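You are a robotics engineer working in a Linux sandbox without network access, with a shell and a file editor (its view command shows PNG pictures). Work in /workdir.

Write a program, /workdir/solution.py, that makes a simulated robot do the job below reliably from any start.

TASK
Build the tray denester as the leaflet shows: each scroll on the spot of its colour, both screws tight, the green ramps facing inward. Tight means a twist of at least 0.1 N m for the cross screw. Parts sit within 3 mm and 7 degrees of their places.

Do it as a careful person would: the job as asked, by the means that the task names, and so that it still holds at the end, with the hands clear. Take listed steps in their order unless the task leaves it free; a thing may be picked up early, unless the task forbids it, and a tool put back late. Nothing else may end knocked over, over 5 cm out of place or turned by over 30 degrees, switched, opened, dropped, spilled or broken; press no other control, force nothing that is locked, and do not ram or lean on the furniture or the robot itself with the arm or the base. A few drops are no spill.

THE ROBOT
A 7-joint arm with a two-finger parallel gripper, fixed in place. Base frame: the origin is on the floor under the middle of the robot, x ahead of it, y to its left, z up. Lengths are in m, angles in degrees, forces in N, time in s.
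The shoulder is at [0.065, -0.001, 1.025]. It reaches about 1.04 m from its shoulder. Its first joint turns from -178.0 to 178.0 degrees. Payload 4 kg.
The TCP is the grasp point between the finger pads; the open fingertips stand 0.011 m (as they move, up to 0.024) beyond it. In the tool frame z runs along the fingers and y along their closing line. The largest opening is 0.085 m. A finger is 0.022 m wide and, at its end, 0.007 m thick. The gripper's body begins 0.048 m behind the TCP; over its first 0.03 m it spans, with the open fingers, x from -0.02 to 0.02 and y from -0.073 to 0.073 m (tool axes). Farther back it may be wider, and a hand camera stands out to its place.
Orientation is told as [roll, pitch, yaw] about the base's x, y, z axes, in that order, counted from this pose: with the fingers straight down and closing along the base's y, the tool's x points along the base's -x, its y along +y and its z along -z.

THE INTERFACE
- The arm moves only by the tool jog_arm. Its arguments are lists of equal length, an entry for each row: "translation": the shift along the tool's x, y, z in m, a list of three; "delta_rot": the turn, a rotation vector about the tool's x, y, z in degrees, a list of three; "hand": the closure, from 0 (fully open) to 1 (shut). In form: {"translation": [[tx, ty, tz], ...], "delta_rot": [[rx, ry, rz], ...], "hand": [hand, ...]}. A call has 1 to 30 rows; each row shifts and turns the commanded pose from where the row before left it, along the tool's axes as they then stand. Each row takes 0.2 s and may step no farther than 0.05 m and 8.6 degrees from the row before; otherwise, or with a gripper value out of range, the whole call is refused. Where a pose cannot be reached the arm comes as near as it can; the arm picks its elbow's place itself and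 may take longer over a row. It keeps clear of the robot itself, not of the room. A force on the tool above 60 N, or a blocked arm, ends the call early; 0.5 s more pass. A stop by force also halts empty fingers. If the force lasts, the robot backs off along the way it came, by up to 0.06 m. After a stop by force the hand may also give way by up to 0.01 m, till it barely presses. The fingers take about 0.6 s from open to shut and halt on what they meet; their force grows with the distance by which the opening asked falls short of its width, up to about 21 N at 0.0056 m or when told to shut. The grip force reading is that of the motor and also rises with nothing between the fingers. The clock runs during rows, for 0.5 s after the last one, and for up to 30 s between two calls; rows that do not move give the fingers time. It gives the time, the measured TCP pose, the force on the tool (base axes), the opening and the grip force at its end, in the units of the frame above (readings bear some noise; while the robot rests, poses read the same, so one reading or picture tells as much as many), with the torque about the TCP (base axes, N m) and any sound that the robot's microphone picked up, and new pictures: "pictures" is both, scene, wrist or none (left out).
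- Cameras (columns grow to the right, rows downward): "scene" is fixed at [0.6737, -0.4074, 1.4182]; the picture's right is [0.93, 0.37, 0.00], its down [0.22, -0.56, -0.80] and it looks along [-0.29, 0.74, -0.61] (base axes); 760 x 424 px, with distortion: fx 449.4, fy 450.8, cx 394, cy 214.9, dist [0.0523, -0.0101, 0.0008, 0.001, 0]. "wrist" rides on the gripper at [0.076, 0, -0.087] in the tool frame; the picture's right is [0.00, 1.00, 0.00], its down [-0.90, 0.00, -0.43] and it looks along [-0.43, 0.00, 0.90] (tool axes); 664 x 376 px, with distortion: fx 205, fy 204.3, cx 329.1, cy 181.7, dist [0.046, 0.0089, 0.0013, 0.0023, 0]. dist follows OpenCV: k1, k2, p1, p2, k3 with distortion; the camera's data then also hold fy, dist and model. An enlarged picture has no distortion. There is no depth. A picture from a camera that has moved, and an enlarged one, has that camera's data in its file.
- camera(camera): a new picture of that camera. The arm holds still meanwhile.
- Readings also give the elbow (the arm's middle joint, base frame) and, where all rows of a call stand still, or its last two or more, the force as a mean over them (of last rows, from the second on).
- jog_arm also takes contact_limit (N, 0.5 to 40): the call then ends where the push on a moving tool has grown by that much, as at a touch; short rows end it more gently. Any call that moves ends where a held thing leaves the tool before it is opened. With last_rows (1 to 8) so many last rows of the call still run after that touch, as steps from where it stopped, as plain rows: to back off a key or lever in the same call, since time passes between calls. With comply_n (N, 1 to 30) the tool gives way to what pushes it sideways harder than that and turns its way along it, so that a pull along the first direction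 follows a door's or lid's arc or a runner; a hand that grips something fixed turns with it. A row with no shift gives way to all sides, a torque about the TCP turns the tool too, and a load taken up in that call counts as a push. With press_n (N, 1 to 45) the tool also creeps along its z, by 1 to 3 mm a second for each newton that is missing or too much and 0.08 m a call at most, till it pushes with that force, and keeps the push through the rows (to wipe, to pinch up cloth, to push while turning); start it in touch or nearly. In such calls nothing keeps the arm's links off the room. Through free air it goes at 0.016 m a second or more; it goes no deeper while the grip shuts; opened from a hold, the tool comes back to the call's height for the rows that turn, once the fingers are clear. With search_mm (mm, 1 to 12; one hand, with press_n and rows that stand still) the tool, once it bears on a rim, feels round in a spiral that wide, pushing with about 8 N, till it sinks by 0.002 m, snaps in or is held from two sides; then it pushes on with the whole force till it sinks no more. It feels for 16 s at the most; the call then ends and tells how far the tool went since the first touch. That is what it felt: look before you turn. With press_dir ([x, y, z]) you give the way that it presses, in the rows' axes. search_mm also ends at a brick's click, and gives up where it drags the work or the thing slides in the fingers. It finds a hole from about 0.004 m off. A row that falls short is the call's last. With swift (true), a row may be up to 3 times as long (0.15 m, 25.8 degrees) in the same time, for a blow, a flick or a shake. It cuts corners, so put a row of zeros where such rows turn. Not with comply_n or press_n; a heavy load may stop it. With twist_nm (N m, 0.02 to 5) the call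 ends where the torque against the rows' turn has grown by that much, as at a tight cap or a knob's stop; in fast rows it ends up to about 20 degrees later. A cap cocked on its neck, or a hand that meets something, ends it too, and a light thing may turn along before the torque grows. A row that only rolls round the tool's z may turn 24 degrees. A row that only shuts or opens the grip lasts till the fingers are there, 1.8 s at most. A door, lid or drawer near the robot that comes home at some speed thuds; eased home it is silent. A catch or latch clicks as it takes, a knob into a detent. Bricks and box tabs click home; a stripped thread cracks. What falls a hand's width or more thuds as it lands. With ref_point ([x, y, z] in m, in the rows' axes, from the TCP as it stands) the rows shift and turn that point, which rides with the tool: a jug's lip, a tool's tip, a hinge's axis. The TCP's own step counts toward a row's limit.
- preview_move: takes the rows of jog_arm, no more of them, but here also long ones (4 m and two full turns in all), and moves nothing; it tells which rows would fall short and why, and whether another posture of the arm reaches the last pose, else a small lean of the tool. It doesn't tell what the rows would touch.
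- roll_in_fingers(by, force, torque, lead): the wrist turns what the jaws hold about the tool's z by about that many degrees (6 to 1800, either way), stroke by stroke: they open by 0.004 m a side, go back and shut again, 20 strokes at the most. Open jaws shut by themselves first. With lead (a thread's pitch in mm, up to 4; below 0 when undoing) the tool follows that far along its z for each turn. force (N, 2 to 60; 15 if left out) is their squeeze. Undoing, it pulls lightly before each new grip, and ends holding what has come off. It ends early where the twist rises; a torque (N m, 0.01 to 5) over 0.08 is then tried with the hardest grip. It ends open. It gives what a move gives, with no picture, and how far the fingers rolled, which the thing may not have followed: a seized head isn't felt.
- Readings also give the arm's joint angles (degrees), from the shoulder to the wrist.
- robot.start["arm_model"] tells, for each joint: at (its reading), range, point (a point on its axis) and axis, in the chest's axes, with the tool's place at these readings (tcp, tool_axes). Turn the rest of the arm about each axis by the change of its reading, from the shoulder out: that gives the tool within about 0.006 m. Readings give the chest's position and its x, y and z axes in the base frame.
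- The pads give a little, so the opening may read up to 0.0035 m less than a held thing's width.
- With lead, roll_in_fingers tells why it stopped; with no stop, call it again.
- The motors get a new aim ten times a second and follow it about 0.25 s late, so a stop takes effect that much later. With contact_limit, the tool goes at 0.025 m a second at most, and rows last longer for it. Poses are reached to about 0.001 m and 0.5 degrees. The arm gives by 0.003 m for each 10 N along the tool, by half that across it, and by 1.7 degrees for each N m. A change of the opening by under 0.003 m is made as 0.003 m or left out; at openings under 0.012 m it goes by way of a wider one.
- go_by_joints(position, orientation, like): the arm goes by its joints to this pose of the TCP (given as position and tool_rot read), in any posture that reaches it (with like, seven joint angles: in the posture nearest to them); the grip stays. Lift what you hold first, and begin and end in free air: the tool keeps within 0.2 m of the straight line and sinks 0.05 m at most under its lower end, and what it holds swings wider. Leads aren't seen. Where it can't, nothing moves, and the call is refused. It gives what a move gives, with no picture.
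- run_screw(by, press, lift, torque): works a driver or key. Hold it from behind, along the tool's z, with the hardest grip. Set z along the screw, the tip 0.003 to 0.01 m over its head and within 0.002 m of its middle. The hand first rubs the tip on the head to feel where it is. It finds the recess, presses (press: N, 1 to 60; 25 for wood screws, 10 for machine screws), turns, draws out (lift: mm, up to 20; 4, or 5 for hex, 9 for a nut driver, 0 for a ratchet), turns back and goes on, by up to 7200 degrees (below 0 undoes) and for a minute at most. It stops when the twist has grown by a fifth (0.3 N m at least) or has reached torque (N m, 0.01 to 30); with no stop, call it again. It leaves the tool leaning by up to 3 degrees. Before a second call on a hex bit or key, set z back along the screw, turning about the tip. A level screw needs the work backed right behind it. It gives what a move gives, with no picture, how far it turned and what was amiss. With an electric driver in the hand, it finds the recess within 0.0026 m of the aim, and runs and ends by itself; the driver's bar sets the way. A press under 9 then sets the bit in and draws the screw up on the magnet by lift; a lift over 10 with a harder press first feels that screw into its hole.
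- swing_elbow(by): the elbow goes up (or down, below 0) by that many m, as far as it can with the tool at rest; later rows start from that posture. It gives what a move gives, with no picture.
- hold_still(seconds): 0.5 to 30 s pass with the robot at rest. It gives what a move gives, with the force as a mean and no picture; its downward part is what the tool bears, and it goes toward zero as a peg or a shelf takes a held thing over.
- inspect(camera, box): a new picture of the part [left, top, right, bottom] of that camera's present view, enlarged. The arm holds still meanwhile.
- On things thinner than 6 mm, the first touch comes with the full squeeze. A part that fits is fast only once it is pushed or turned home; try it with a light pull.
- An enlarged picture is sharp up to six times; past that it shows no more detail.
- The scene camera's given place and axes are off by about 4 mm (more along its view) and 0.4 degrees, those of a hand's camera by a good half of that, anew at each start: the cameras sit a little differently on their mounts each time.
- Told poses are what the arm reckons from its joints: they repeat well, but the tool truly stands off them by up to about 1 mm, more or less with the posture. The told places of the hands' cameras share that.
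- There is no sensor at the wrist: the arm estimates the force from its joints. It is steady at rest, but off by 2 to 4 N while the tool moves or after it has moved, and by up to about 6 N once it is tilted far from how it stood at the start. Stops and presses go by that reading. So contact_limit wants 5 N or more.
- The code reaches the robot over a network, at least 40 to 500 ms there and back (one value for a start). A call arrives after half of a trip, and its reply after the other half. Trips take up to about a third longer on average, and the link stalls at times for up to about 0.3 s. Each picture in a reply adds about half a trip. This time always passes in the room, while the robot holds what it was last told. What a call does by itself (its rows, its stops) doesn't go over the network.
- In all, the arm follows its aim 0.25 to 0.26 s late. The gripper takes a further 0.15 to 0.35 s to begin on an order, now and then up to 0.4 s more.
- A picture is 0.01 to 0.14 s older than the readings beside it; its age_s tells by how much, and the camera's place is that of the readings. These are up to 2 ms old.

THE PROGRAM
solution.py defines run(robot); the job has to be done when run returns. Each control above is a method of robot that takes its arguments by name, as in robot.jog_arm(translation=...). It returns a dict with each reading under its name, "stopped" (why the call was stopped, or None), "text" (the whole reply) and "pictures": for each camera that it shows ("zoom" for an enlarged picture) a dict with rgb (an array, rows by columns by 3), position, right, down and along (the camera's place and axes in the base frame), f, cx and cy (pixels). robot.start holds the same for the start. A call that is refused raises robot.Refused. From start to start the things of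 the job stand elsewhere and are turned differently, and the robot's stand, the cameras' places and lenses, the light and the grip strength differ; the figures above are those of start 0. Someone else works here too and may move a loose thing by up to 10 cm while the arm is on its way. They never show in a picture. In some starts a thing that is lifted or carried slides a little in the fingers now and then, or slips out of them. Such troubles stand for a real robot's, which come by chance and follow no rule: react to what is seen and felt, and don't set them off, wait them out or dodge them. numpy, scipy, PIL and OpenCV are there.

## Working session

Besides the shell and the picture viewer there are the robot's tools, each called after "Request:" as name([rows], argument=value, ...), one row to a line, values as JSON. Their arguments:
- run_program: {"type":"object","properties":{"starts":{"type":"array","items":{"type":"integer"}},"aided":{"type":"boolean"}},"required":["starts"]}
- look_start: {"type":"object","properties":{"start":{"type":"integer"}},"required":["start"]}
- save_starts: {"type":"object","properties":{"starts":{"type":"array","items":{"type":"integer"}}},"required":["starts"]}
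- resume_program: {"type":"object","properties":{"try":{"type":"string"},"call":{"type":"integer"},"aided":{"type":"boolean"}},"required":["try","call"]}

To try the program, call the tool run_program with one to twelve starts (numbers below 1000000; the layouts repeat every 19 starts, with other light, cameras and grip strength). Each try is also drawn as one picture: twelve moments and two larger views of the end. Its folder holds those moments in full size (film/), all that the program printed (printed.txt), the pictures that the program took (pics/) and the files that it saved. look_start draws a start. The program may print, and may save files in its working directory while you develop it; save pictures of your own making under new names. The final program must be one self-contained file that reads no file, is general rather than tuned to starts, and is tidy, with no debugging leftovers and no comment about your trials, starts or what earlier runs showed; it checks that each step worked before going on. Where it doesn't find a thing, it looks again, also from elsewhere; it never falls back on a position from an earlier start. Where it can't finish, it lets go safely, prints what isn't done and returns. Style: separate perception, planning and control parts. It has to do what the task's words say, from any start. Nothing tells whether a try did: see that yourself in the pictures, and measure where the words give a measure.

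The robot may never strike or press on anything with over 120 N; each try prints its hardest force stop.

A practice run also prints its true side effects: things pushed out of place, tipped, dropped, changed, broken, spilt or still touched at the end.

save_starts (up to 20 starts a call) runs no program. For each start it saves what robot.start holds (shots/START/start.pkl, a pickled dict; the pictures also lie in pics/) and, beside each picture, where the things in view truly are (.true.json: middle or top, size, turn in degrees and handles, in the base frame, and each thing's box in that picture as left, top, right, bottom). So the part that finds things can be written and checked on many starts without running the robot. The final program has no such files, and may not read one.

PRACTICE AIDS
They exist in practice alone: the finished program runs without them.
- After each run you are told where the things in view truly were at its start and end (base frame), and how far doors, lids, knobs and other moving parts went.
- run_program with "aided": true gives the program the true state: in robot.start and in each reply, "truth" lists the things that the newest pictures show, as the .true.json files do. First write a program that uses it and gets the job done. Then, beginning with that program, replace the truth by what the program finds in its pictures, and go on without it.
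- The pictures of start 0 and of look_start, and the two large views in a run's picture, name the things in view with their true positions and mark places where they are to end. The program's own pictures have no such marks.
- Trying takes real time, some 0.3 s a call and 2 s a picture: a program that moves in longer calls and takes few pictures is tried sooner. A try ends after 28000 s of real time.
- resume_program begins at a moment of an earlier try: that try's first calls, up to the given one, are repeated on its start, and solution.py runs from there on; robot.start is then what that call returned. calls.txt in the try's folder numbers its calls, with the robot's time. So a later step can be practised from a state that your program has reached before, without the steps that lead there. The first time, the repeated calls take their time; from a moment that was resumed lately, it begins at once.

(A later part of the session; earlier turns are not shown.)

```bash
cd /workdir; ls; wc -l src/*.py; cat dev/build.sh; cat dev/wrap.py
```

```text
dev
pics
runs
shots
solution.py
src
start0
  206 src/a_geometry.py
  146 src/b_kit.py
  322 src/c_perception.py
  154 src/d_planning.py
   81 src/e_control.py
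  282 src/f_job.py
 1191 total
#!/bin/bash
# build.sh [final | extra.py]
cd /workdir
if [ "$1" = final ]; then cat src/*.py > solution.py; else cat src/*.py dev/wrap.py $1 > solution.py; fi
python -m pyflakes solution.py 2>/dev/null; python -c "import ast;ast.parse(open('solution.py').read())"; wc -l solution.py


# ---------------- development wrapper (not part of the final program)
import pickle as _pk, time as _tm, traceback as _tb, sys as _sys
_LOG = []; _N = [0]; _OUT = []
def _note(*a):
    _OUT.append(' '.join(str(x) for x in a))
_print = print
def print(*a):
    _note('>>', *a); _print(*a)
_fit = fit
_NAMES = {id(v): k for k, v in list(globals().items()) if isinstance(v, Shape)}
_NAMES.update({id(k.shape): c.upper() for c, k in SCROLLS.items()})
def fit(view, shape, guess, spread, search=(), frame=None):
    pose, support = _fit(view, shape, guess, spread, search, frame)
    fr = guess if frame is None else frame
    d = untwist(inverse(fr) @ pose @ inverse(guess) @ fr)
    _note('   fit', _sys._getframe(1).f_code.co_name, _NAMES.get(id(shape)), 'pic', _N[0] - 1, 'sup %.2f' % support, 'd', np.round(d, 1).tolist(), 'at', np.round(pose[:3, 3], 1).tolist())
    _LOG[-1]['fits'].append((_NAMES.get(id(shape)), pose, support, guess, view.camera, view.tool, view.opening))
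    return pose, support
class _Robot:
    def __init__(s, r): s.r = r; s.start = r.start; s.Refused = r.Refused; s.k = 0; s.last = r.start
    def __getattr__(s, name):
        def call(**kw):
            r = getattr(s.r, name)(**kw); s.k += 1
            if name in ('camera', 'inspect'):
                pic = dict(list(r['pictures'].values())[0])
                pic['jpg'] = cv2.imencode('.jpg', pic.pop('rgb'), [cv2.IMWRITE_JPEG_QUALITY, 95])[1]
                _LOG.append(dict(pic=pic, call=s.k, cam=kw['camera'], fits=[], truth=r.get('truth'), position=s.last['position'], tool_rot=s.last['tool_rot'], width=s.last['gripper_width'])); _N[0] += 1
            else:
                s.last = r
                f = _sys._getframe(2); st = []
                while f and len(st) < 3 and f.f_code.co_name != 'build': st.append(f.f_code.co_name); f = f.f_back
                _note(s.k, 't%.0f' % r['time'], name if name != 'jog_arm' else '', '<'.join(x for x in st if x != 'follow'), np.round(np.array(r['position']) * 1000, 1).tolist(), r['tool_rot'], 'w%.1f' % (r['gripper_width'] * 1000), 'F', r['force'], 'j3,7', r['joint angles'][2], r['joint angles'][6], ('STOP ' + r['stopped'][:110]) if r['stopped'] else '', ('SOUND ' + str(r['sound'])) if r.get('sound') else '', ('turned %s' % r['turned']) if 'turned' in r else '')
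                if name == 'run_screw': _note('      ', r['text'][r['text'].find('chest axes'):][60:].replace('\n', ' | '))
            return r
        return call
_run = run; _init = Job.__init__; _JOB = []
def _jinit(self, robot):
    _init(self, robot); _JOB.append(self)
    if 'RESUME' in globals(): RESUME(self)
Job.__init__ = _jinit
def run(robot):
    t = _tm.time()
    try: _run(_Robot(robot))
    except Exception: print(_tb.format_exc())
    finally:
        j = _JOB[-1]
        if j.base is not None: _note('base', np.round(untwist(j.base), 3).tolist(), 'mount', np.round(untwist(j.eyes.mount), 3).tolist())
        _pk.dump(_LOG, open('log.pkl', 'wb')); open('log.txt', 'w').write('\n'.join(_OUT) + '\n')
        _print('real %.0f s, robot %.0f s, placed %d, pictures %d' % (_tm.time() - t, j.arm.reading['time'], sum(p.placed for p in j.parts), _N[0]))
```

```bash
cd /workdir; cat src/a_geometry.py src/b_kit.py
```

```text
"""Builds the tray denester from the parts on the two boards, in the leaflet's order.

Lengths are in mm and angles in degrees; a pose is a 4 x 4 matrix. The file has five parts:
geometry, the kit's shapes, perception, planning and control, and the job that ties them up.
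"""
from dataclasses import dataclass, field
from functools import cached_property
from itertools import combinations, product

import cv2
import numpy as np
from scipy.ndimage import map_coordinates
from scipy.optimize import least_squares
from scipy.spatial import ConvexHull
from scipy.spatial.transform import Rotation


class Trouble(Exception):
    """A step didn't work out."""


# ======================================================================================
# Geometry
# ======================================================================================

UP = np.array([0.0, 0.0, 1.0])
inverse = np.linalg.inv
length = np.linalg.norm


def rigid(axes, origin):
    pose = np.eye(4)
    pose[:3, :3], pose[:3, 3] = axes, origin
    return pose


def twist(values):
    """The poses for [x, y, z, rotation vector]; takes one such row or many."""
    values = np.asarray(values, float)
    poses = np.tile(np.eye(4), values.shape[:-1] + (1, 1))
    poses[..., :3, :3] = Rotation.from_rotvec(values[..., 3:], degrees=True).as_matrix()
    poses[..., :3, 3] = values[..., :3]
    return poses


def untwist(pose):
    return np.r_[pose[:3, 3], Rotation.from_matrix(pose[:3, :3]).as_rotvec(degrees=True)]


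def at(x=0.0, y=0.0, z=0.0, yaw=0.0):
    return twist([x, y, z, 0, 0, yaw])


def turn(x=0.0, y=0.0, z=0.0):
    return twist([0, 0, 0, x, y, z])


def raised(pose, height):
    return at(z=height) @ pose


def turned_about(point, rotation, pose):
    return at(*point) @ turn(*rotation) @ at(*-np.asarray(point)) @ pose


def carry(pose, points):
    """Points of a pose's frame in the frame outside; many poses give one set each."""
    return points @ np.swapaxes(pose[..., :3, :3], -1, -2) + pose[..., None, :3, 3]


def unit(vectors):
    return vectors / (length(vectors, axis=-1, keepdims=True) + 1e-12)


def yaw_of(pose):
    return np.degrees(np.arctan2(pose[1, 0], pose[0, 0]))


def angle_between(a, b):
    return np.degrees(np.arctan2(length(np.cross(a, b)), np.dot(a, b)))


def wrapped(angle):
    return (angle + 180) % 360 - 180


def span(limit, step):
    """Evenly spaced values from -limit to limit, the smallest first."""
    count = int(round(limit / step))
    return sorted(np.arange(-count, count + 1) * step, key=abs)


def segment(a, b, spacing):
    """Points along a straight edge, each as [x, y, z, tangent]."""
    a, b = np.asarray(a, float), np.asarray(b, float)
    count = max(1, int(length(b - a) / spacing))
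    share = (np.arange(count)[:, None] + 0.5) / count
    return np.c_[a + share * (b - a), np.tile(unit(b - a), (count, 1))]


def circle(x, y, z, radius, spacing=2.0):
    angle = np.linspace(0, 2 * np.pi, max(16, int(6.3 * radius / spacing)), endpoint=False)
    c, s = np.cos(angle), np.sin(angle)
    return np.c_[x + radius * c, y + radius * s, z + 0 * c, -s, c, 0 * c]


def rectangle(x, y, z, half_x, half_y, spacing=4.0):
    corners = [(x + i * half_x, y + j * half_y, z) for i, j in ((-1, -1), (1, -1), (1, 1), (-1, 1))]
    return np.vstack([segment(corners[k - 1], corners[k], spacing) for k in range(4)])


class Block:
    """A convex solid with flat faces."""

    def __init__(self, corners, spacing=3.0):
        corners = np.array(list(corners), float)
        self.planes = np.unique(ConvexHull(corners).equations.round(5), axis=0)
        on = abs(corners @ self.planes[:, :3].T + self.planes[:, 3]) < 0.01
        self.lines = np.vstack([segment(corners[i], corners[j], spacing)
                                for i, j in combinations(range(len(corners)), 2)
                                if (on[i] & on[j]).sum() > 1])

    def edges(self, eye):
        return self.lines

    def contains(self, points):
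        return (points @ self.planes[:, :3].T + self.planes[:, 3]).max(-1) < -0.15


class Lathe:
    """A round solid about z, from (radius, z) pairs going up; `rims` are those that show."""

    def __init__(self, profile, rims, spacing=2.0):
        self.profile, self.spacing = np.array(profile, float), spacing
        self.rims = [circle(0, 0, profile[k][1], profile[k][0], spacing) for k in rims]

    def edges(self, eye):
        found = list(self.rims)
        for (r0, z0), (r1, z1) in zip(self.profile, self.profile[1:]):
            if z1 == z0:
                continue
            cosine = (r0 + (r1 - r0) / (z1 - z0) * (eye[2] - z0)) / (np.hypot(*eye[:2]) + 1e-9)
            for side in (-1, 1) if abs(cosine) < 1 else ():
                angle = np.arctan2(eye[1], eye[0]) + side * np.arccos(cosine)
                c, s = np.cos(angle), np.sin(angle)
                found.append(segment((r0 * c, r0 * s, z0), (r1 * c, r1 * s, z1), self.spacing))
        return np.vstack(found or [np.zeros((0, 6))])

    def contains(self, points):
        radius, z = self.profile.T
        limit = np.interp(points[..., 2], z, radius, left=0, right=0)
        return np.hypot(points[..., 0], points[..., 1]) < limit - 0.15


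class Coil:
    """A round ridge that winds about z in whole turns from the x side; `way` is 1 or -1."""

    def __init__(self, radius, thickness, z0, pitch, turns, way):
        self.radius, self.thickness, self.z0, self.pitch, self.turns, self.way = radius, thickness, z0, pitch, turns, way
        share = np.linspace(0, turns, 50 * turns)
        c, s = np.cos(2 * np.pi * share), way * np.sin(2 * np.pi * share)
        self.spine = np.c_[radius * c, radius * s, z0 + pitch * share]
        self.course = unit(np.gradient(self.spine, axis=0))

    def edges(self, eye):
        aside = self.thickness * unit(np.cross(self.course, eye - self.spine))
        flanks = [self.spine + side * aside for side in (-1, 1)]
        edges = np.vstack([np.c_[flank, unit(np.gradient(flank, axis=0))] for flank in flanks])
        return edges[np.hypot(edges[:, 0], edges[:, 1]) > self.radius + 0.3 * self.thickness]

    def contains(self, points):
        share = self.way * np.arctan2(points[..., 1], points[..., 0]) / (2 * np.pi) % 1
        level = (points[..., 2] - self.z0) / self.pitch - share
        off = (level - np.clip(level.round(), 0, self.turns - 1)) * self.pitch
        return np.hypot(np.hypot(points[..., 0], points[..., 1]) - self.radius, off) < self.thickness - 0.15


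class Shape:
    """Solids, further edges that lie on them, and upright holes, each as (x, y, z of its rim, radius)."""

    def __init__(self, solids=(), marks=(), holes=()):
        self.solids, self.holes = solids, holes
        self.marks = list(marks) + [circle(*hole, 1.2) for hole in holes]

    def edges(self, eye):
        return np.vstack([solid.edges(eye) for solid in self.solids] + self.marks)

    def contains(self, points):
        inside = np.zeros(points.shape[:-1], bool)
        for solid in self.solids:
            inside |= solid.contains(points)
        for x, y, _, radius in self.holes:
            inside &= np.hypot(points[..., 0] - x, points[..., 1] - y) > radius + 1.5
        return inside

    @cached_property
    def outline(self):
        """Points all round the shape, to keep the hand clear of."""
        eyes = ((900, 0, 0), (0, 900, 0))
        return np.unique(np.vstack([self.edges(np.array(eye, float))[:, :3] for eye in eyes]), axis=0)


def box(half_x, half_y, z0, z1, spacing=3.0):
    return Block(product((-half_x, half_x), (-half_y, half_y), (z0, z1)), spacing)


# ======================================================================================
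# The kit and the hand: shapes, places and grips
# ======================================================================================

CORNERS = list(product((-1, 1), (-1, 1)))
DOWN = turn(y=180)
BENCH_HEIGHT = 740.0
FINGERTIP = 24.0

# The base's frame lies in the middle of its plate's top, x along the bench, y away from the robot.
PLATE_HEIGHT = 30.0
POST = np.array([0.0, -64.0, 35.0])
BAR_TOP = 45.0
SLOT_WALL = 67.5
BASE = Shape(marks=[circle(40 * i, 67.3 * j, 0.1, 19.4, 3) for i, j in CORNERS]
             + [circle(80.2 * i, 54.1 * j, 24.6, 10.8) for i, j in CORNERS]
             + [rectangle(40 * i, 64 * j, 11.5, 4.75, 4.75, 3) for i, j in CORNERS]
             + [circle(0, 64 * j, POST[2], 7.5) for j in (-1, 1)]
             + [rectangle(80 * i, 0, 15, 5.5, 14.3, 3) for i in (-1, 1)]
             + [rectangle(0, 0, 0, 67.3, 47, 6)])
BASE_PATTERN = [("blue" if i == j else "yellow", PLATE_HEIGHT, [(40 * i, 67 * j, 16, 16, 1)]) for i, j in CORNERS]

# Every other frame lies in the middle of the thing's underside; the driver's lies at its tip.
BOARD = Shape([box(130, 70, 0, 20, 6)])
BOARD_PATTERN = [("tan", 20, [(0, 0, 130, 70, 1), (-145, 0, 10, 70, -0.25), (145, 0, 10, 70, -0.25),
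                              (0, -85, 130, 10, -0.25), (0, 85, 130, 10, -0.25)])]
BAR = Shape([box(53.2, 11.1, 0, 9.9)], holes=[(-40, 0, 9, 4.5), (0, 0, 9, 3.25), (40, 0, 9, 4.5)])
SCREW = Shape([Lathe([(5.35, 16), (5.35, 18.5), (4.3, 19.8)], [1, 2], 0.8)])
WHOLE_SCREW = Shape(SCREW.solids + [Lathe([(2.5, 0), (3, 0.5), (3, 16)], [1], 0.8)])
GUIDE = Shape([Block([(x, y, z) for y in (-19.9, 19.9)
                      for x, z in ((11.9, 14.3), (11.9, 65.8), (3, 65.8), (-11.9, 33.3), (-11.9, 14.3))], 2)])
ROD = Shape([Lathe([(6, 0), (6, 124)], [0, 1], 2.5),
             Lathe([(4, 124), (4, 138.1), (1.55, 140.6)], [1, 2], 1.0)])
FRAME = Shape(marks=[rectangle(0, 0, 9.5, 94, 66), rectangle(0, 0, 9.5, 71.2, 41.5)],
              holes=[(80 * i, 54 * j, 8, 4.3) for i, j in CORNERS])
FRAME_PATTERN = [("red", 21, [(0, -54, 94, 11, 0.25), (0, 54, 94, 11, 0.25), (-82, 0, 11, 42, 0.25),
                              (82, 0, 11, 42, 0.25), (0, 0, 60, 30, -1)])]
DRIVER = Shape([Lathe([(0.5, 0), (3, 4.5), (3, 102.4)], [1], 1.5),
                Lathe([(5, 102.4), (10.5, 103), (12.9, 107), (13, 112), (11.9, 120), (12.3, 127), (15.2, 143),
                       (15.7, 152), (15.9, 194), (15, 199), (10, 202.7)], [-1], 2.5)],
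               [circle(0, 0, 15.3, 3, 1), circle(0, 0, 126.8, 12.3), circle(0, 0, 187.7, 15.9)])
DRIVER_PATTERN = [("blue", 18, [(43, 0, 10, 9, 1)]), ("dark", 18, [(0, 0, 26, 11, 1), (0, 30, 26, 6, -0.3), (0, -30, 26, 6, -0.3)]),
                  ("blue", 18, [(-38, 0, 6, 10, 1)])]
DRIVER_GRIP = 156.0
DRIVER_WIDTH = 31.7
DRIVER_LYING = at(DRIVER_GRIP, 0, 6.6) @ turn(y=-86.5)


def scroll_shape(way):
    return Shape([Lathe([(15.5, 0), (15.5, 32.5), (14.1, 34)], [0, 1]),
                  Lathe([(4, 34), (4, 46), (2.5, 47.6)], [1, 2], 1.0),
                  Coil(17.2, 1.25, 3.4, 8.85, 3, way)])


def finger_gap(points, opening):
    """How far points in the tool's frame are from the fingers and the gripper; inside is below 0."""
    x, y, z = abs(points[..., 0]), abs(points[..., 1]), points[..., 2]
    knuckle, half = 61 + opening / 7, opening / 2
    outer = np.interp(z, [-60, -48, -15, 14, 23], [knuckle, knuckle, half + 27, half + 13, half + 7])
    inner = np.where(z > -48, half, -99)
    return np.max([x - np.interp(z, [-48, -15, -14], [20, 18, 11]), y - outer, inner - y, z - 23, -78 - z], axis=0)


def hand_gap(points, opening):
    """The same for the whole hand, with its body and its camera."""
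    x, y, z = np.moveaxis(points, -1, 0)
    body = np.maximum(np.hypot(x, y) - 46, z + 70)
    camera = np.max([abs(x - 15) - 80, abs(y) - 32, z + 72], axis=0)
    return np.min([finger_gap(points, opening), body, camera], axis=0)


def grips(point, pad, spins, pitches=(0,), cost=0.0):
    """Poses of the hand, with their costs, that have `point` between the pads, `pad` beyond the TCP."""
    return [(at(*point, spin) @ DOWN @ turn(y=pitch) @ at(z=-pad - 0.1 * abs(pitch)), cost + 0.5 * abs(pitch))
            for spin, pitch in product(spins, pitches)]


@dataclass
class Kind:
    """What all parts of one sort share."""
    name: str
    shape: Shape
    colour: str      # "" for bare metal or white
    width: float     # between the pads
    depth: float     # how far it goes into its seat
    spins: tuple     # turns about z with which it fits its seat
    play: tuple      # how far it may sit from its place in its holder
    grips: list
    whole: Shape = None  # its shape in the hand, where more of it shows there


ROUND = tuple(range(0, 360, 45))
SCROLLS = {colour: Kind(f"{colour} scroll", scroll_shape(way), colour, 35.3, 12, (0,), (3, 3, 0.5, 0.2, 0.2, 0.3),
                        grips((0, 0, 20), 12.5, (35, 145), span(10, 10)))
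           for colour, way in (("blue", -1), ("yellow", 1))}
BARS = Kind("bearing bar", BAR, "", 22, 13, (0, 180), (3, 3, 0.5, 0.2, 0.2, 3),
            grips((0, 0, 5), 16, (0, 180), span(10, 10)))
SCREWS = Kind("cross screw", SCREW, "", 10.4, 11, ROUND, (3, 3, 0.3, 0.01, 0.01, 0.01),
              grips((0, 0, 18), 22.5, ROUND), WHOLE_SCREW)
GUIDES = Kind("end guide", GUIDE, "green", 40, 13, (0,), (3, 3, 0.5, 0.5, 0.5, 3),
              grips((5, 0, 45), 13, (0,), span(24, 6)) + grips((5, 0, 45), 13, (180,), span(24, 6), 3))
RODS = Kind("guide rod", ROD, "", 11.9, 25, ROUND, (3, 3, 0.5, 1, 1, 0.01),
            grips((0, 0, 107), 12, (90, 270), span(24, 6)))
FRAMES = Kind("top frame", FRAME, "red", 23.5, 17, (0, 180), (3, 3, 0.7, 0.2, 0.2, 3),
              [grip for side in (-1, 1) for grip in grips((0, 54 * side, 5), 13, (0, 180), span(24, 6))
               + grips((82.6 * side, 0, 5), 13, (90, 270), span(30, 6), 6)])


@dataclass(eq=False)
class Thing:
    """Something that lies loose on the bench. `pose` is its spot there and `lie` how it lies on it."""
    name: str
    shape: Shape
    pattern: list
    lie: np.ndarray = field(default_factory=at)
    ways: tuple = (0,)
    pose: np.ndarray = None


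@dataclass(eq=False)
class Part:
    """`rest` is its pose on its holder's spot and `seat` its pose on the base."""
    kind: Kind
    holder: Thing
    rest: np.ndarray
    seat: np.ndarray
    taken: bool = False
    placed: bool = False


def parts_list():
    """The parts in the leaflet's order."""
    left = Thing("board with the scrolls and rods", BOARD, BOARD_PATTERN)
    right = Thing("board with the bars, screws and guides", BOARD, BOARD_PATTERN)
    frame = Thing("top frame", FRAME, FRAME_PATTERN, at(z=12))
    far_first = ((1, 1), (-1, 1), (1, -1), (-1, -1))
    row = (99, 33, -33, -99)
    return ([Part(SCROLLS["blue" if i == j else "yellow"], left, at(x, -35, 20), at(40 * i, 64 * j))
             for x, (i, j) in zip(row, far_first)]
            + [Part(BARS, right, at(-69 * j, -35, 27), at(0, 64 * j, POST[2])) for j in (1, -1)]
            + [Part(SCREWS, right, at(x, 35, 21), at(0, 64 * j, 34)) for x, j in ((-100, 1), (-45, -1))]
            + [Part(GUIDES, right, at(x, 35, 22), at(yaw=yaw) @ at(80, 0, 2)) for x, yaw in ((25, 180), (95, 0))]
            + [Part(RODS, left, at(x, 35, 3), at(80 * i, 54 * j)) for x, (i, j) in zip(row, far_first)]
            + [Part(FRAMES, frame, frame.lie, at(z=124))])
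```

```bash
cd /workdir; cat src/c_perception.py
```

```text
# ======================================================================================
# Perception
# ======================================================================================

# Hue (from, to), saturation (from, to), brightness (from, to).
COLOURS = {
    "blue": (200, 250, 0.40, 1.0, 0.10, 1.0),
    "yellow": (34, 66, 0.60, 1.0, 0.20, 1.0),
    "green": (95, 165, 0.40, 1.0, 0.10, 1.0),
    "red": (340, 372, 0.50, 1.0, 0.15, 1.0),
    "tan": (15, 70, 0.17, 0.60, 0.15, 1.0),
    "dark": (0, 360, 0.0, 0.50, 0.0, 0.27),
}


class View:
    """A picture with its camera's pose: the told one, or that of `mount` on the hand at `tool`."""

    def __init__(self, picture, tool=None, mount=None, opening=0.0):
        if tool is None:
            axes = np.column_stack([picture[name] for name in ("right", "down", "along")])
            self.camera = rigid(Rotation.from_matrix(axes).as_matrix(), 1000 * np.array(picture["position"]))
        else:
            self.camera = tool @ mount
        self.rgb = np.asarray(picture["rgb"], np.float32) / 255
        self.focal = np.array([picture["f"], picture.get("fy", picture["f"])])
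        self.middle = np.array([picture["cx"], picture["cy"]])
        self.lens = picture.get("dist")
        self.size = np.array(self.rgb.shape[1::-1])
        self.tool, self.opening = tool, opening

    def pixels(self, points):
        """Where points, given in the camera's frame, show."""
        depth = np.maximum(points[..., 2], 1e-3)
        a, b = np.clip(points[..., 0] / depth, -5, 5), np.clip(points[..., 1] / depth, -5, 5)
        if self.lens is not None:
            k1, k2, p1, p2, k3 = self.lens
            r = a * a + b * b
            gain = np.maximum(1 + r * (k1 + r * (k2 + r * k3)), 0.7)
            a, b = (a * gain + 2 * p1 * a * b + p2 * (r + 2 * a * a),
                    b * gain + 2 * p2 * a * b + p1 * (r + 2 * b * b))
        return np.stack([a, b], -1) * self.focal + self.middle

    def project(self, points):
        return self.pixels(carry(inverse(self.camera), points))

    def inside(self, pixels, margin=0):
        return ((pixels >= margin) & (pixels <= self.size - 1 - margin)).all(-1)

    @cached_property
    def lab(self):
        lab = cv2.cvtColor(self.rgb, cv2.COLOR_RGB2Lab) * np.float32([1, 1.5, 1.5])
        return cv2.GaussianBlur(lab, (0, 0), 1.0)

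    @cached_property
    def slopes(self):
        return [cv2.Sobel(self.lab, -1, *order, scale=0.25) for order in ((1, 0), (0, 1))]

    @cached_property
    def grain(self):
        """The contrast from which on an edge counts."""
        return max(1.5, 2.5 * float(np.median(length(self.slopes[0], axis=2))))

    @cached_property
    def hsv(self):
        """Hue, saturation and brightness, with the colour cast taken out."""
        rgb = cv2.GaussianBlur(self.rgb, (0, 0), 0.7)
        top, bottom = rgb.max(2), rgb.min(2)
        grey = rgb[(bottom > 0.7 * top) & (top > 0.2) & (top < 0.9)]
        if len(grey) > 1000:
            rgb = rgb / np.median(grey / grey.mean(1, keepdims=True), axis=0)
        return np.moveaxis(cv2.cvtColor(np.clip(rgb, 0, 1), cv2.COLOR_RGB2HSV), -1, 0)

    def mask(self, colour):
        hue, saturation, value = self.hsv
        h0, h1, s0, s1, v0, v1 = COLOURS[colour]
        return np.float32(((hue - h0) % 360 <= h1 - h0) & (saturation >= s0) & (saturation <= s1)
                          & (value >= v0) & (value <= v1))

    def visible_edges(self, shape, relative):
        """The edges that show of a shape whose pose in the camera's frame is `relative`."""
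        eye = inverse(relative)[:3, 3]
        edges = shape.edges(eye)
        edges = edges[self.inside(self.pixels(carry(relative, edges[:, :3])), 4)]
        rays = edges[:, None, :3] + (eye - edges[:, None, :3]) * np.geomspace(0.003, 0.9, 70)[:, None]
        hidden = shape.contains(rays).any(1)
        if self.tool is not None:
            to_tool = inverse(self.tool) @ self.camera @ relative
            hidden |= (finger_gap(carry(to_tool, rays), self.opening) < 0).any(1)
        return edges[~hidden]

    def traces(self, edges, relative):
        """The pixels of edges and the directions across them."""
        here = self.pixels(carry(relative, edges[:, :3]))
        along = unit(self.pixels(carry(relative, edges[:, :3] + 0.1 * edges[:, 3:])) - here)
        return here, along[..., ::-1] * [1, -1]

    def nearest_edges(self, here, across, reach):
        """How far across from each pixel the picture has an edge, and whether it has one."""
        steps = np.arange(-np.ceil(reach) - 1.5, np.ceil(reach) + 1.6, 0.5)
        along = across[:, ::-1] * [1, -1]
        spots = (here[:, None, None] + across[:, None, None] * steps[:, None, None]
                 + along[:, None, None] * np.array([-1.5, 0, 1.5])[:, None])
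        profile = np.stack([map_coordinates(self.lab[..., k], [spots[..., 1], spots[..., 0]], order=1,
                                            mode="nearest").mean(2) for k in range(3)], -1)
        contrast = length(profile[:, 4:] - profile[:, :-4], axis=2)
        before, peak, after, steps = contrast[:, :-2], contrast[:, 1:-1], contrast[:, 2:], steps[3:-3]
        merit = np.sqrt(peak) * np.exp(-(steps / reach) ** 2)
        merit *= (peak >= before) & (peak > after) & (peak > self.grain)
        best = np.arange(len(here)), merit.argmax(1)
        fine = 0.25 * (before - after) / np.minimum(before + after - 2 * peak, -1e-6)
        return (steps + fine)[best], merit[best] > 0

    def scale(self, relative, edges):
        """Pixels to a mm at these edges."""
        return self.focal[0] / np.maximum(carry(relative, edges[:, :3])[:, 2], 20)

    def support(self, shape, pose, slack=0.45):
        """The share of a shape's edges that the picture bears out."""
        relative = inverse(self.camera) @ pose
        edges = self.visible_edges(shape, relative)
        if len(edges) < 12:
            return 0.0
        tolerance = np.maximum(1.0, slack * self.scale(relative, edges))
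        here, across = self.traces(edges, relative)
        offset, found = self.nearest_edges(here, across, tolerance.mean() + 0.5)
        slope_x, slope_y = (cv2.remap(s, np.float32(here + across * offset[:, None])[None], None, cv2.INTER_LINEAR)[0]
                            for s in self.slopes)
        crosswise = length(slope_x * across[:, :1] + slope_y * across[:, 1:], axis=1)
        lengthwise = length(slope_x * across[:, 1:] - slope_y * across[:, :1], axis=1)
        return float(np.mean(found & (abs(offset) < tolerance) & (crosswise > 1.7 * lengthwise)))

    def rank(self, shape, pose, trials, blur):
        """The poses among `trials`, all near `pose`, by how well their edges meet the picture's."""
        relative = inverse(self.camera) @ pose
        edges = self.visible_edges(shape, relative)
        if len(edges) < 12:
            return trials
        edges = edges[::1 + len(edges) // 160]
        gx, gy = self.slopes
        xx, yy, xy = (gx * gx).sum(2), (gy * gy).sum(2), (gx * gy).sum(2)
        weight = 1 / (xx + yy + (2 * self.grain) ** 2)
        bias = cv2.GaussianBlur(np.dstack([(xx - yy) * weight, 2 * xy * weight]), (0, 0),
                                max(0.7, blur * np.median(self.scale(relative, edges))))
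        scores = []
        for batch in np.array_split(trials, 1 + len(trials) // 2000):
            here, across = self.traces(edges, inverse(self.camera) @ batch)
            found = cv2.remap(bias, np.float32(here), None, cv2.INTER_LINEAR)
            nx, ny = across[..., 0], across[..., 1]
            scores.append((found[..., 0] * (nx * nx - ny * ny) + found[..., 1] * 2 * nx * ny).mean(1))
        return trials[np.argsort(-np.concatenate(scores))]


def adjust(views, shape, relatives, spread, reaches):
    """Fits values so that a shape's edges meet those of the views.

    `relatives(values)` gives the shape's pose in each camera's frame, `spread` how far each value
    may be from zero, and `reaches` how far (mm) edges are looked for in each round.
    """
    spread = np.maximum(spread, 1e-4)
    values = np.zeros(len(spread))
    for reach in reaches:
        matches = []
        for view, relative in zip(views, relatives(values)):
            edges = view.visible_edges(shape, relative)
            if len(edges) < 12:
                return values
            scale = view.scale(relative, edges)
            here, across = view.traces(edges, relative)
            offset, found = view.nearest_edges(here, across, max(1.5, reach * np.median(scale)))
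            matches.append((edges[found, :3], (here + across * offset[:, None])[found],
                            (across / scale[:, None])[found]))

        def misfit(trial):
            return np.concatenate([((view.pixels(carry(relative, points)) - target) * across).sum(1)
                                   for view, relative, (points, target, across)
                                   in zip(views, relatives(trial), matches)])

        error = misfit(values)
        slope = np.column_stack([(misfit(values + 0.01 * step) - error) / 0.01 for step in np.eye(len(values))])
        change = np.zeros(len(values))
        for _ in range(6):
            weight = 1 / (1 + ((error + slope @ change) / (0.3 * reach)) ** 2) / 0.5 ** 2
            change = -np.linalg.solve(slope.T * weight @ slope + np.diag(spread ** -2),
                                      slope.T * weight @ error + values / spread ** 2)
        values += change
    return values


def fit(view, shape, guess, spread, search=(), frame=None):
    """The pose near `guess` at which a shape meets the picture, and the support for it.

    `spread` and `search` are shifts and turns along the axes of `frame` (the shape's own if left
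    out): how freely the fit may move, and the values that are tried first.
    """
    frame = guess if frame is None else frame
    own = inverse(frame) @ guess
    starts = [frame]
    if len(search):
        step = max(1.0, min(np.diff(np.unique(search[0])), default=1.0))
        ranked = view.rank(shape, guess, frame @ twist(list(product(*search))) @ own, 0.5 * step)
        probe, starts = shape.outline[::1 + len(shape.outline) // 12], []
        for trial in ranked[:300]:
            if len(starts) < 3 and all(length(carry(trial, probe) - carry(start @ own, probe), axis=1).max() > 2.5 * step
                                       for start in starts):
                starts.append(trial @ inverse(own))
    results = []
    for start in starts:
        seen = inverse(view.camera) @ start
        values = adjust([view], shape, lambda v: [seen @ twist(v) @ own], spread, (2.0, 1.2, 0.8, 0.6))
        pose = start @ twist(values) @ own
        results.append((pose, view.support(shape, pose)))
    return max(results, key=lambda result: result[1])


def spot(view, pattern, around, radius, yaws, cell=3.0):
    """The likeliest places of a colour pattern on the level of the pose `around`, with scores.

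    A pattern lists (colour, height, patches); a patch is (x, y, half length, half width, weight).
    """
    extent = max(np.hypot(abs(x) + a, abs(y) + b) for *_, patches in pattern for x, y, a, b, _ in patches)
    near = np.arange(-np.ceil(extent / cell), np.ceil(extent / cell) + 1) * cell
    wide = np.arange(-np.ceil((radius + extent) / cell), np.ceil((radius + extent) / cell) + 1) * cell
    ground = np.stack(np.meshgrid(wide, wide, [0.0]), -1)[:, :, 0] + around[:3, 3]
    layers = [cv2.remap(view.mask(colour), np.float32(view.project(ground + height * UP)), None, cv2.INTER_LINEAR)
              for colour, height, _ in pattern]
    grid = np.stack(np.meshgrid(near, near, [0.0]), -1)[:, :, 0]
    best, best_yaw = np.zeros(ground.shape[:2]), np.zeros(ground.shape[:2])
    for yaw in yaws:
        local, score = carry(at(yaw=-yaw), grid), 1.0
        for layer, (_, _, patches) in zip(layers, pattern):
            kernel = 0.0
            for x, y, a, b, weight in patches:
                cover = np.clip((np.array([a, b]) - abs(local[..., :2] - (x, y))) / cell + 0.5, 0, 1).prod(-1)
                kernel = kernel + weight * cover / cover.sum()
            response = cv2.filter2D(layer, -1, np.float32(kernel), borderType=cv2.BORDER_CONSTANT)
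            score = score * np.maximum(response, 0.02) ** (1 / len(pattern))
        best_yaw[score > best] = yaw
        best = np.maximum(best, score)
    best[length(ground - around[:3, 3], axis=2) > radius] = 0
    found = []
    while len(found) < 3 and best.max() > 0.2:
        k = np.unravel_index(best.argmax(), best.shape)
        found.append((at(*ground[k], best_yaw[k]), best[k]))
        best[length(ground - ground[k], axis=2) < 0.6 * extent] = 0
    return found


def sight(view, thing, pattern, around, radius):
    """The spot at which a loose thing shows in a picture of the hand's camera, or None."""
    yaws = range(0, 360, 4) if thing.pose is None else yaw_of(thing.pose) + np.array(span(72, 4))
    search = span(12, 2), span(12, 2), [0], [0], [0], span(6, 1.5)
    best, needed = None, 0.55
    for (level, _), way in product(spot(view, pattern, around, radius, yaws), thing.ways):
        level = level @ at(yaw=way)
        pose, support = fit(view, thing.shape, level @ thing.lie, (6, 6, 0.01, 0.01, 0.01, 4), search, level)
        if support > needed and view.inside(view.project(carry(pose, thing.shape.outline))).mean() > 0.6:
            best, needed = pose @ inverse(thing.lie), support
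    return best


def has_colour(view, kind, pose):
    """Whether a part that is thought to be at `pose` shows in its own colour there."""
    if not kind.colour:
        return True
    pixels = view.project(carry(pose, kind.shape.outline))
    pixels = np.int32(pixels[view.inside(pixels)])
    wide = cv2.dilate(view.mask(kind.colour), np.ones((7, 7)))
    return len(pixels) > 0 and wide[pixels[:, 1], pixels[:, 0]].mean() > 0.4


def calibrate(views, guess, mount):
    """The base's pose and the camera's pose on the hand, from views of the bare base."""
    search = span(9, 1.5), span(9, 1.5), span(9, 3), [0], [0], span(4, 1)
    probe = BASE.outline[::25]
    fits = [fit(view, BASE, guess, (5, 5, 5, 0.5, 0.5, 3), search) for view in views]
    if min(support for _, support in fits) < 0.45:
        raise Trouble("the base doesn't show clearly")
    spread = np.array([4, 4, 5, 0.4, 0.4, 0.4, 20, 20, 20, 0.01, 0.01, 10])

    def misfit(values):
        on_hand, base = mount @ twist(values[:6]), guess @ twist(values[6:])
        return np.r_[np.ravel([carry(view.tool @ on_hand @ inverse(view.camera) @ pose, probe) - carry(base, probe)
                               for view, (pose, _) in zip(views, fits)]), values / spread]

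    values = least_squares(misfit, np.zeros(12)).x
    return refine(views, guess @ twist(values[6:]), mount @ twist(values[:6]), 5.0)


def refine(views, base, mount, height_play):
    """The same, from values that are nearly right; the base's height moves by about `height_play`."""
    values = adjust(views, BASE,
                    lambda v: [inverse(view.tool @ mount @ twist(v[:6])) @ base @ twist(v[6:]) for view in views],
                    (2, 2, 5, 0.3, 0.3, 0.3, 2, 2, height_play, 0.001, 0.001, 1), (1.5, 1.0, 0.7, 0.6))
    return base @ twist(values[6:]), mount @ twist(values[:6])


class Eyes:
    """Takes the pictures."""

    def __init__(self, arm):
        self.arm, self.wide = arm, View(arm.reading["pictures"]["wrist"])
        self.mount = inverse(arm.pose) @ self.wide.camera

    def scene(self):
        return View(self.arm.picture("scene"))

    def wrist(self, shape=None, pose=None, margin=8):
        """A view from the hand, enlarged to show a shape at a pose if these are given."""
        frame = None
        if shape is not None:
            points = carry(inverse(self.arm.pose @ self.mount) @ pose, shape.outline)
            size = self.wide.size
            pixels = np.clip(self.wide.pixels(points), 0, size)
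            needed = np.ptp(pixels, axis=0) + 2 * margin * self.wide.focal / max(points[:, 2].mean(), 50)
            half = size / 2 * max((needed / size).max(), 1 / 6)
            if half[0] < 0.45 * size[0]:
                middle = np.clip((pixels.min(0) + pixels.max(0)) / 2, half, size - half)
                frame = np.r_[middle - half, middle + half].tolist()
        return View(self.arm.picture("wrist", frame), self.arm.pose, self.mount, self.arm.opening)
```

```bash
cd /workdir; cat src/d_planning.py src/e_control.py
```

```text
# ======================================================================================
# Planning
# ======================================================================================

SHOULDER = np.array([60.0, 0.0, 1025.0])
WRIST = 309.0          # from the TCP back to the wrist's middle
REACH = 728.0          # from the shoulder to the wrist's middle
EASY_REACH = 716.0
CLEAR_HEIGHT = BENCH_HEIGHT + 190
HOVER = 70.0
APPROACH_GAP = 13.0    # how much wider than a part the fingers come down


def wrist_of(tool):
    return tool[:3, 3] - WRIST * tool[:3, 2] - SHOULDER


def stretch(tool):
    x, y, z = wrist_of(tool)
    return np.hypot(np.hypot(x, y) - 5, z)


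def bearing(vector):
    return np.degrees(np.arctan2(vector[1], vector[0]))


def lean_and_heading(tool):
    """A hand's orientation as a turn about the upright, followed by a lean about a level axis."""
    lean = unit(np.cross(-UP, tool[:3, 2])) * angle_between(-UP, tool[:3, 2])
    return lean, yaw_of(inverse(turn(*lean)) @ tool @ DOWN)


def roll_of(tool):
    """About where the last joint stands."""
    return wrapped(180 - bearing(wrist_of(tool)) + lean_and_heading(tool)[1])


def within_reach(tool):
    """The pose, drawn toward the robot as far as it has to be."""
    x, y, z = wrist_of(tool)
    excess = np.hypot(x, y) - 5 - np.sqrt(max(REACH ** 2 - z ** 2, 0))
    return at(*-max(excess, 0) * unit(np.array([x, y]))) @ tool


def route(start, goal, step):
    """Poses on the straight way to a goal, turning the way round that the last joint can go."""
    (lean_0, heading_0), (lean_1, _) = lean_and_heading(start), lean_and_heading(goal)
    sweep = roll_of(goal) - roll_of(start) + wrapped(bearing(wrist_of(goal)) - bearing(wrist_of(start)))
    shift = goal[:3, 3] - start[:3, 3]
    count = int(max(length(shift) / step, np.hypot(length(lean_1 - lean_0), sweep) / 7.5)) + 1
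    return [at(*start[:3, 3] + share * shift) @ turn(*lean_0 + share * (lean_1 - lean_0))
            @ at(yaw=heading_0 + share * sweep) @ DOWN for share in np.arange(1, count + 1) / count]


def arch(start, goal, height):
    """Poses on the way up, across at a height of the TCP and down again."""
    corners = [start] + [raised(pose, max(height - pose[2, 3], 0)) for pose in (start, goal)] + [goal]
    poses = []
    for a, b in zip(corners, corners[1:]):
        if not np.allclose(a, b):
            poses += [within_reach(pose) for pose in route(a, b, 30) + [b]]
    return poses + [goal]


def look_pose(point, distance=330.0):
    """A pose from which the hand's camera has a point well in view, leaning only if it is far."""
    outward = at(*point, bearing(point - SHOULDER) + 180) @ DOWN
    for lean in range(0, 41, 5):
        tool = outward @ turn(y=lean) @ at(-25, 0, 87 - distance)
        if stretch(tool) < EASY_REACH:
            break
    return within_reach(tool)


def burden(tool, rise, opening, obstacles):
    """How awkward it is for the hand to come down by `rise` to a pose."""
    far, roll = max(stretch(tool), stretch(raised(tool, rise))), abs(roll_of(tool))
    near = obstacles[length(obstacles - tool[:3, 3], axis=1) < 220]
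    gap = min(hand_gap(carry(inverse(raised(tool, height)), near), opening).min(initial=99)
              for height in (0, 15, 30, 50, 70))
    return (max(far - EASY_REACH, 0) + 1000 * (far > REACH) + 0.03 * roll + 0.5 * max(roll - 125, 0)
            + 1000 * (roll > 165) + 4 * max(5 - gap, 0))


def plan_seat(kind, seat, grip, obstacles):
    """The easiest of the poses in which a part that is held with `grip` fits its seat, and its burden."""
    options = [seat @ at(yaw=spin) for spin in kind.spins]
    return min(((option, burden(option @ grip, kind.depth + 15, kind.width + 9, obstacles)) for option in options),
               key=lambda option: option[1])


def plan_grip(kind, pose, seat, obstacles):
    """The grip that is easiest both for taking a part and for seating it."""
    options = sorted(((cost + burden(pose @ grip, HOVER, kind.width + APPROACH_GAP, obstacles), grip)
                      for grip, cost in kind.grips), key=lambda option: option[0])
    best, least = None, 1000
    for cost, grip in options:
        if cost < least:
            cost += plan_seat(kind, seat, grip, obstacles)[1]
            if cost < least:
                best, least = grip, cost
    if best is None:
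        raise Trouble(f"the {kind.name} is out of reach")
    return best


def plan_driver_grip(spot_pose, obstacles):
    """A grip across the lying driver's handle, with the hand's camera over its butt."""
    opening, options = DRIVER_WIDTH + APPROACH_GAP, []
    for roll, pitch in product(span(21, 3), span(24, 6)):
        hand = at(z=16.2) @ DOWN @ turn(x=roll) @ turn(y=pitch)
        tips = [(11 * i, (opening / 2 + 7) * j, 23.3) for i, j in CORNERS]
        pad = max(10, (2.5 - carry(hand, np.array(tips))[:, 2].min()) / -hand[2, 2])
        grip = hand @ at(z=-pad)
        cost = 0.3 * np.hypot(roll, pitch) + (pad - 10) + 1000 * (pad > 19)
        options.append((cost + burden(spot_pose @ grip, 40, opening, obstacles), grip))
    cost, grip = min(options, key=lambda option: option[0])
    if cost >= 1000:
        raise Trouble("the driver is out of reach")
    return grip


def slant_of(held):
    """By how much the held driver points aside from the fingers, away from the hand's camera."""
    return np.degrees(np.arctan2(held[0, 2], -held[2, 2]))


def pivot_poses(base, held, slant):
    """The hand's poses that swing the driver between the pads to a slant, its tip against a slot's wall.

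    The first two lead down into the base's opening and the last one leads off the wall.
    """
    pivot = carry(held, np.array([[0, 0, DRIVER_GRIP]]))[0]
    side, arm_length = np.sign(slant_of(held) - slant), DRIVER_GRIP - 7

    def pose(angle, back=0.0):
        tip_way = turn(y=-angle / 3)[:3, :3] @ -UP
        point = np.array([side * (SLOT_WALL - 3 - back), 0, 8]) - arm_length * tip_way
        return base @ at(*point) @ DOWN @ turn(y=2 * angle / 3) @ at(*-pivot)

    angles = np.linspace(slant_of(held), slant, 3 + int(abs(slant_of(held) - slant) / 4))
    return [raised(pose(angles[0], 20), 55), pose(angles[0], 20)] + [pose(a) for a in angles] + [pose(slant, 12)]


def driving_pose(base, point, tip):
    """The hand's pose with the driver's tip at a point, upright or leaning just enough to reach."""
    outward = unit((point - SHOULDER) * [1, 1, 0])
    for lean in np.arange(0, 5, 0.5):
        tool = at(*point) @ turn(*lean * np.cross(outward, UP)) @ at(yaw=yaw_of(base)) @ DOWN @ at(*-tip)
        if stretch(raised(tool, 8)) < REACH - 3:
            break
    return tool


# ======================================================================================
# Control
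# ======================================================================================

class Arm:
    """Moves the arm and the fingers."""

    def __init__(self, robot):
        self.robot, self.reading = robot, robot.start
        self.closure = 0.0

    @property
    def pose(self):
        axes = Rotation.from_euler("xyz", self.reading["tool_rot"], degrees=True).as_matrix()
        return rigid(axes, 1000 * np.array(self.reading["position"])) @ DOWN

    @property
    def opening(self):
        return 1000 * self.reading["gripper_width"]

    def call(self, name, **arguments):
        try:
            self.reading = getattr(self.robot, name)(**arguments)
        except self.robot.Refused as refusal:
            raise Trouble(f"the robot refused a move: {refusal}") from None
        return self.reading["stopped"]

    def picture(self, camera, frame=None):
        if frame is None:
            return self.robot.camera(camera=camera)["pictures"][camera]
        return self.robot.inspect(camera=camera, box=frame)["pictures"]["zoom"]

    def follow(self, poses, **options):
        """Goes through poses, a row for each; tells why it stopped, if it did."""
        rows = np.array([untwist(inverse(a) @ b) for a, b in zip([self.pose] + poses, poses)])
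        for batch in np.array_split(rows, -(-len(rows) // 30)):
            stopped = self.call("jog_arm", translation=(batch[:, :3] / 1000).tolist(), delta_rot=batch[:, 3:].tolist(),
                                hand=[self.closure] * len(batch), **options)
            if stopped:
                return stopped
        return None

    def move(self, goal, step=20.0):
        """A straight move through free air."""
        stopped = self.follow(route(self.pose, goal, step))
        if stopped:
            raise Trouble(f"a move was cut short: {stopped}")

    def settle(self, goal, step=20.0):
        """A straight move that ends close to its goal."""
        self.move(goal, step)
        if length(self.pose[:3, 3] - goal[:3, 3]) > 0.8:
            self.move(goal, step)

    def rise(self, height, step=6.0):
        self.move(within_reach(raised(self.pose, height)), step)

    def feel(self, goal, limit):
        """A slow straight move that ends at a touch; tells how far above its goal the hand stays."""
        self.follow(route(self.pose, goal, 3.0), contact_limit=limit)
        return self.pose[2, 3] - goal[2, 3]

    def travel(self, goal, hanging=FINGERTIP):
        """Goes to a pose over everything on the bench, with something reaching `hanging` below the TCP."""
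        stopped = self.follow(arch(self.pose, goal, CLEAR_HEIGHT + hanging))
        if stopped:
            raise Trouble(f"a move was cut short: {stopped}")
        self.lift_elbow()

    def lift_elbow(self):
        if abs(self.reading["joint angles"][2]) > 35:
            self.call("swing_elbow", by=0.4)

    def open_to(self, width):
        self.closure = float(np.clip(1 - width / 85, 0, 1))
        self.follow([self.pose])

    def holds(self, width):
        return abs(self.opening - width) < 3
```

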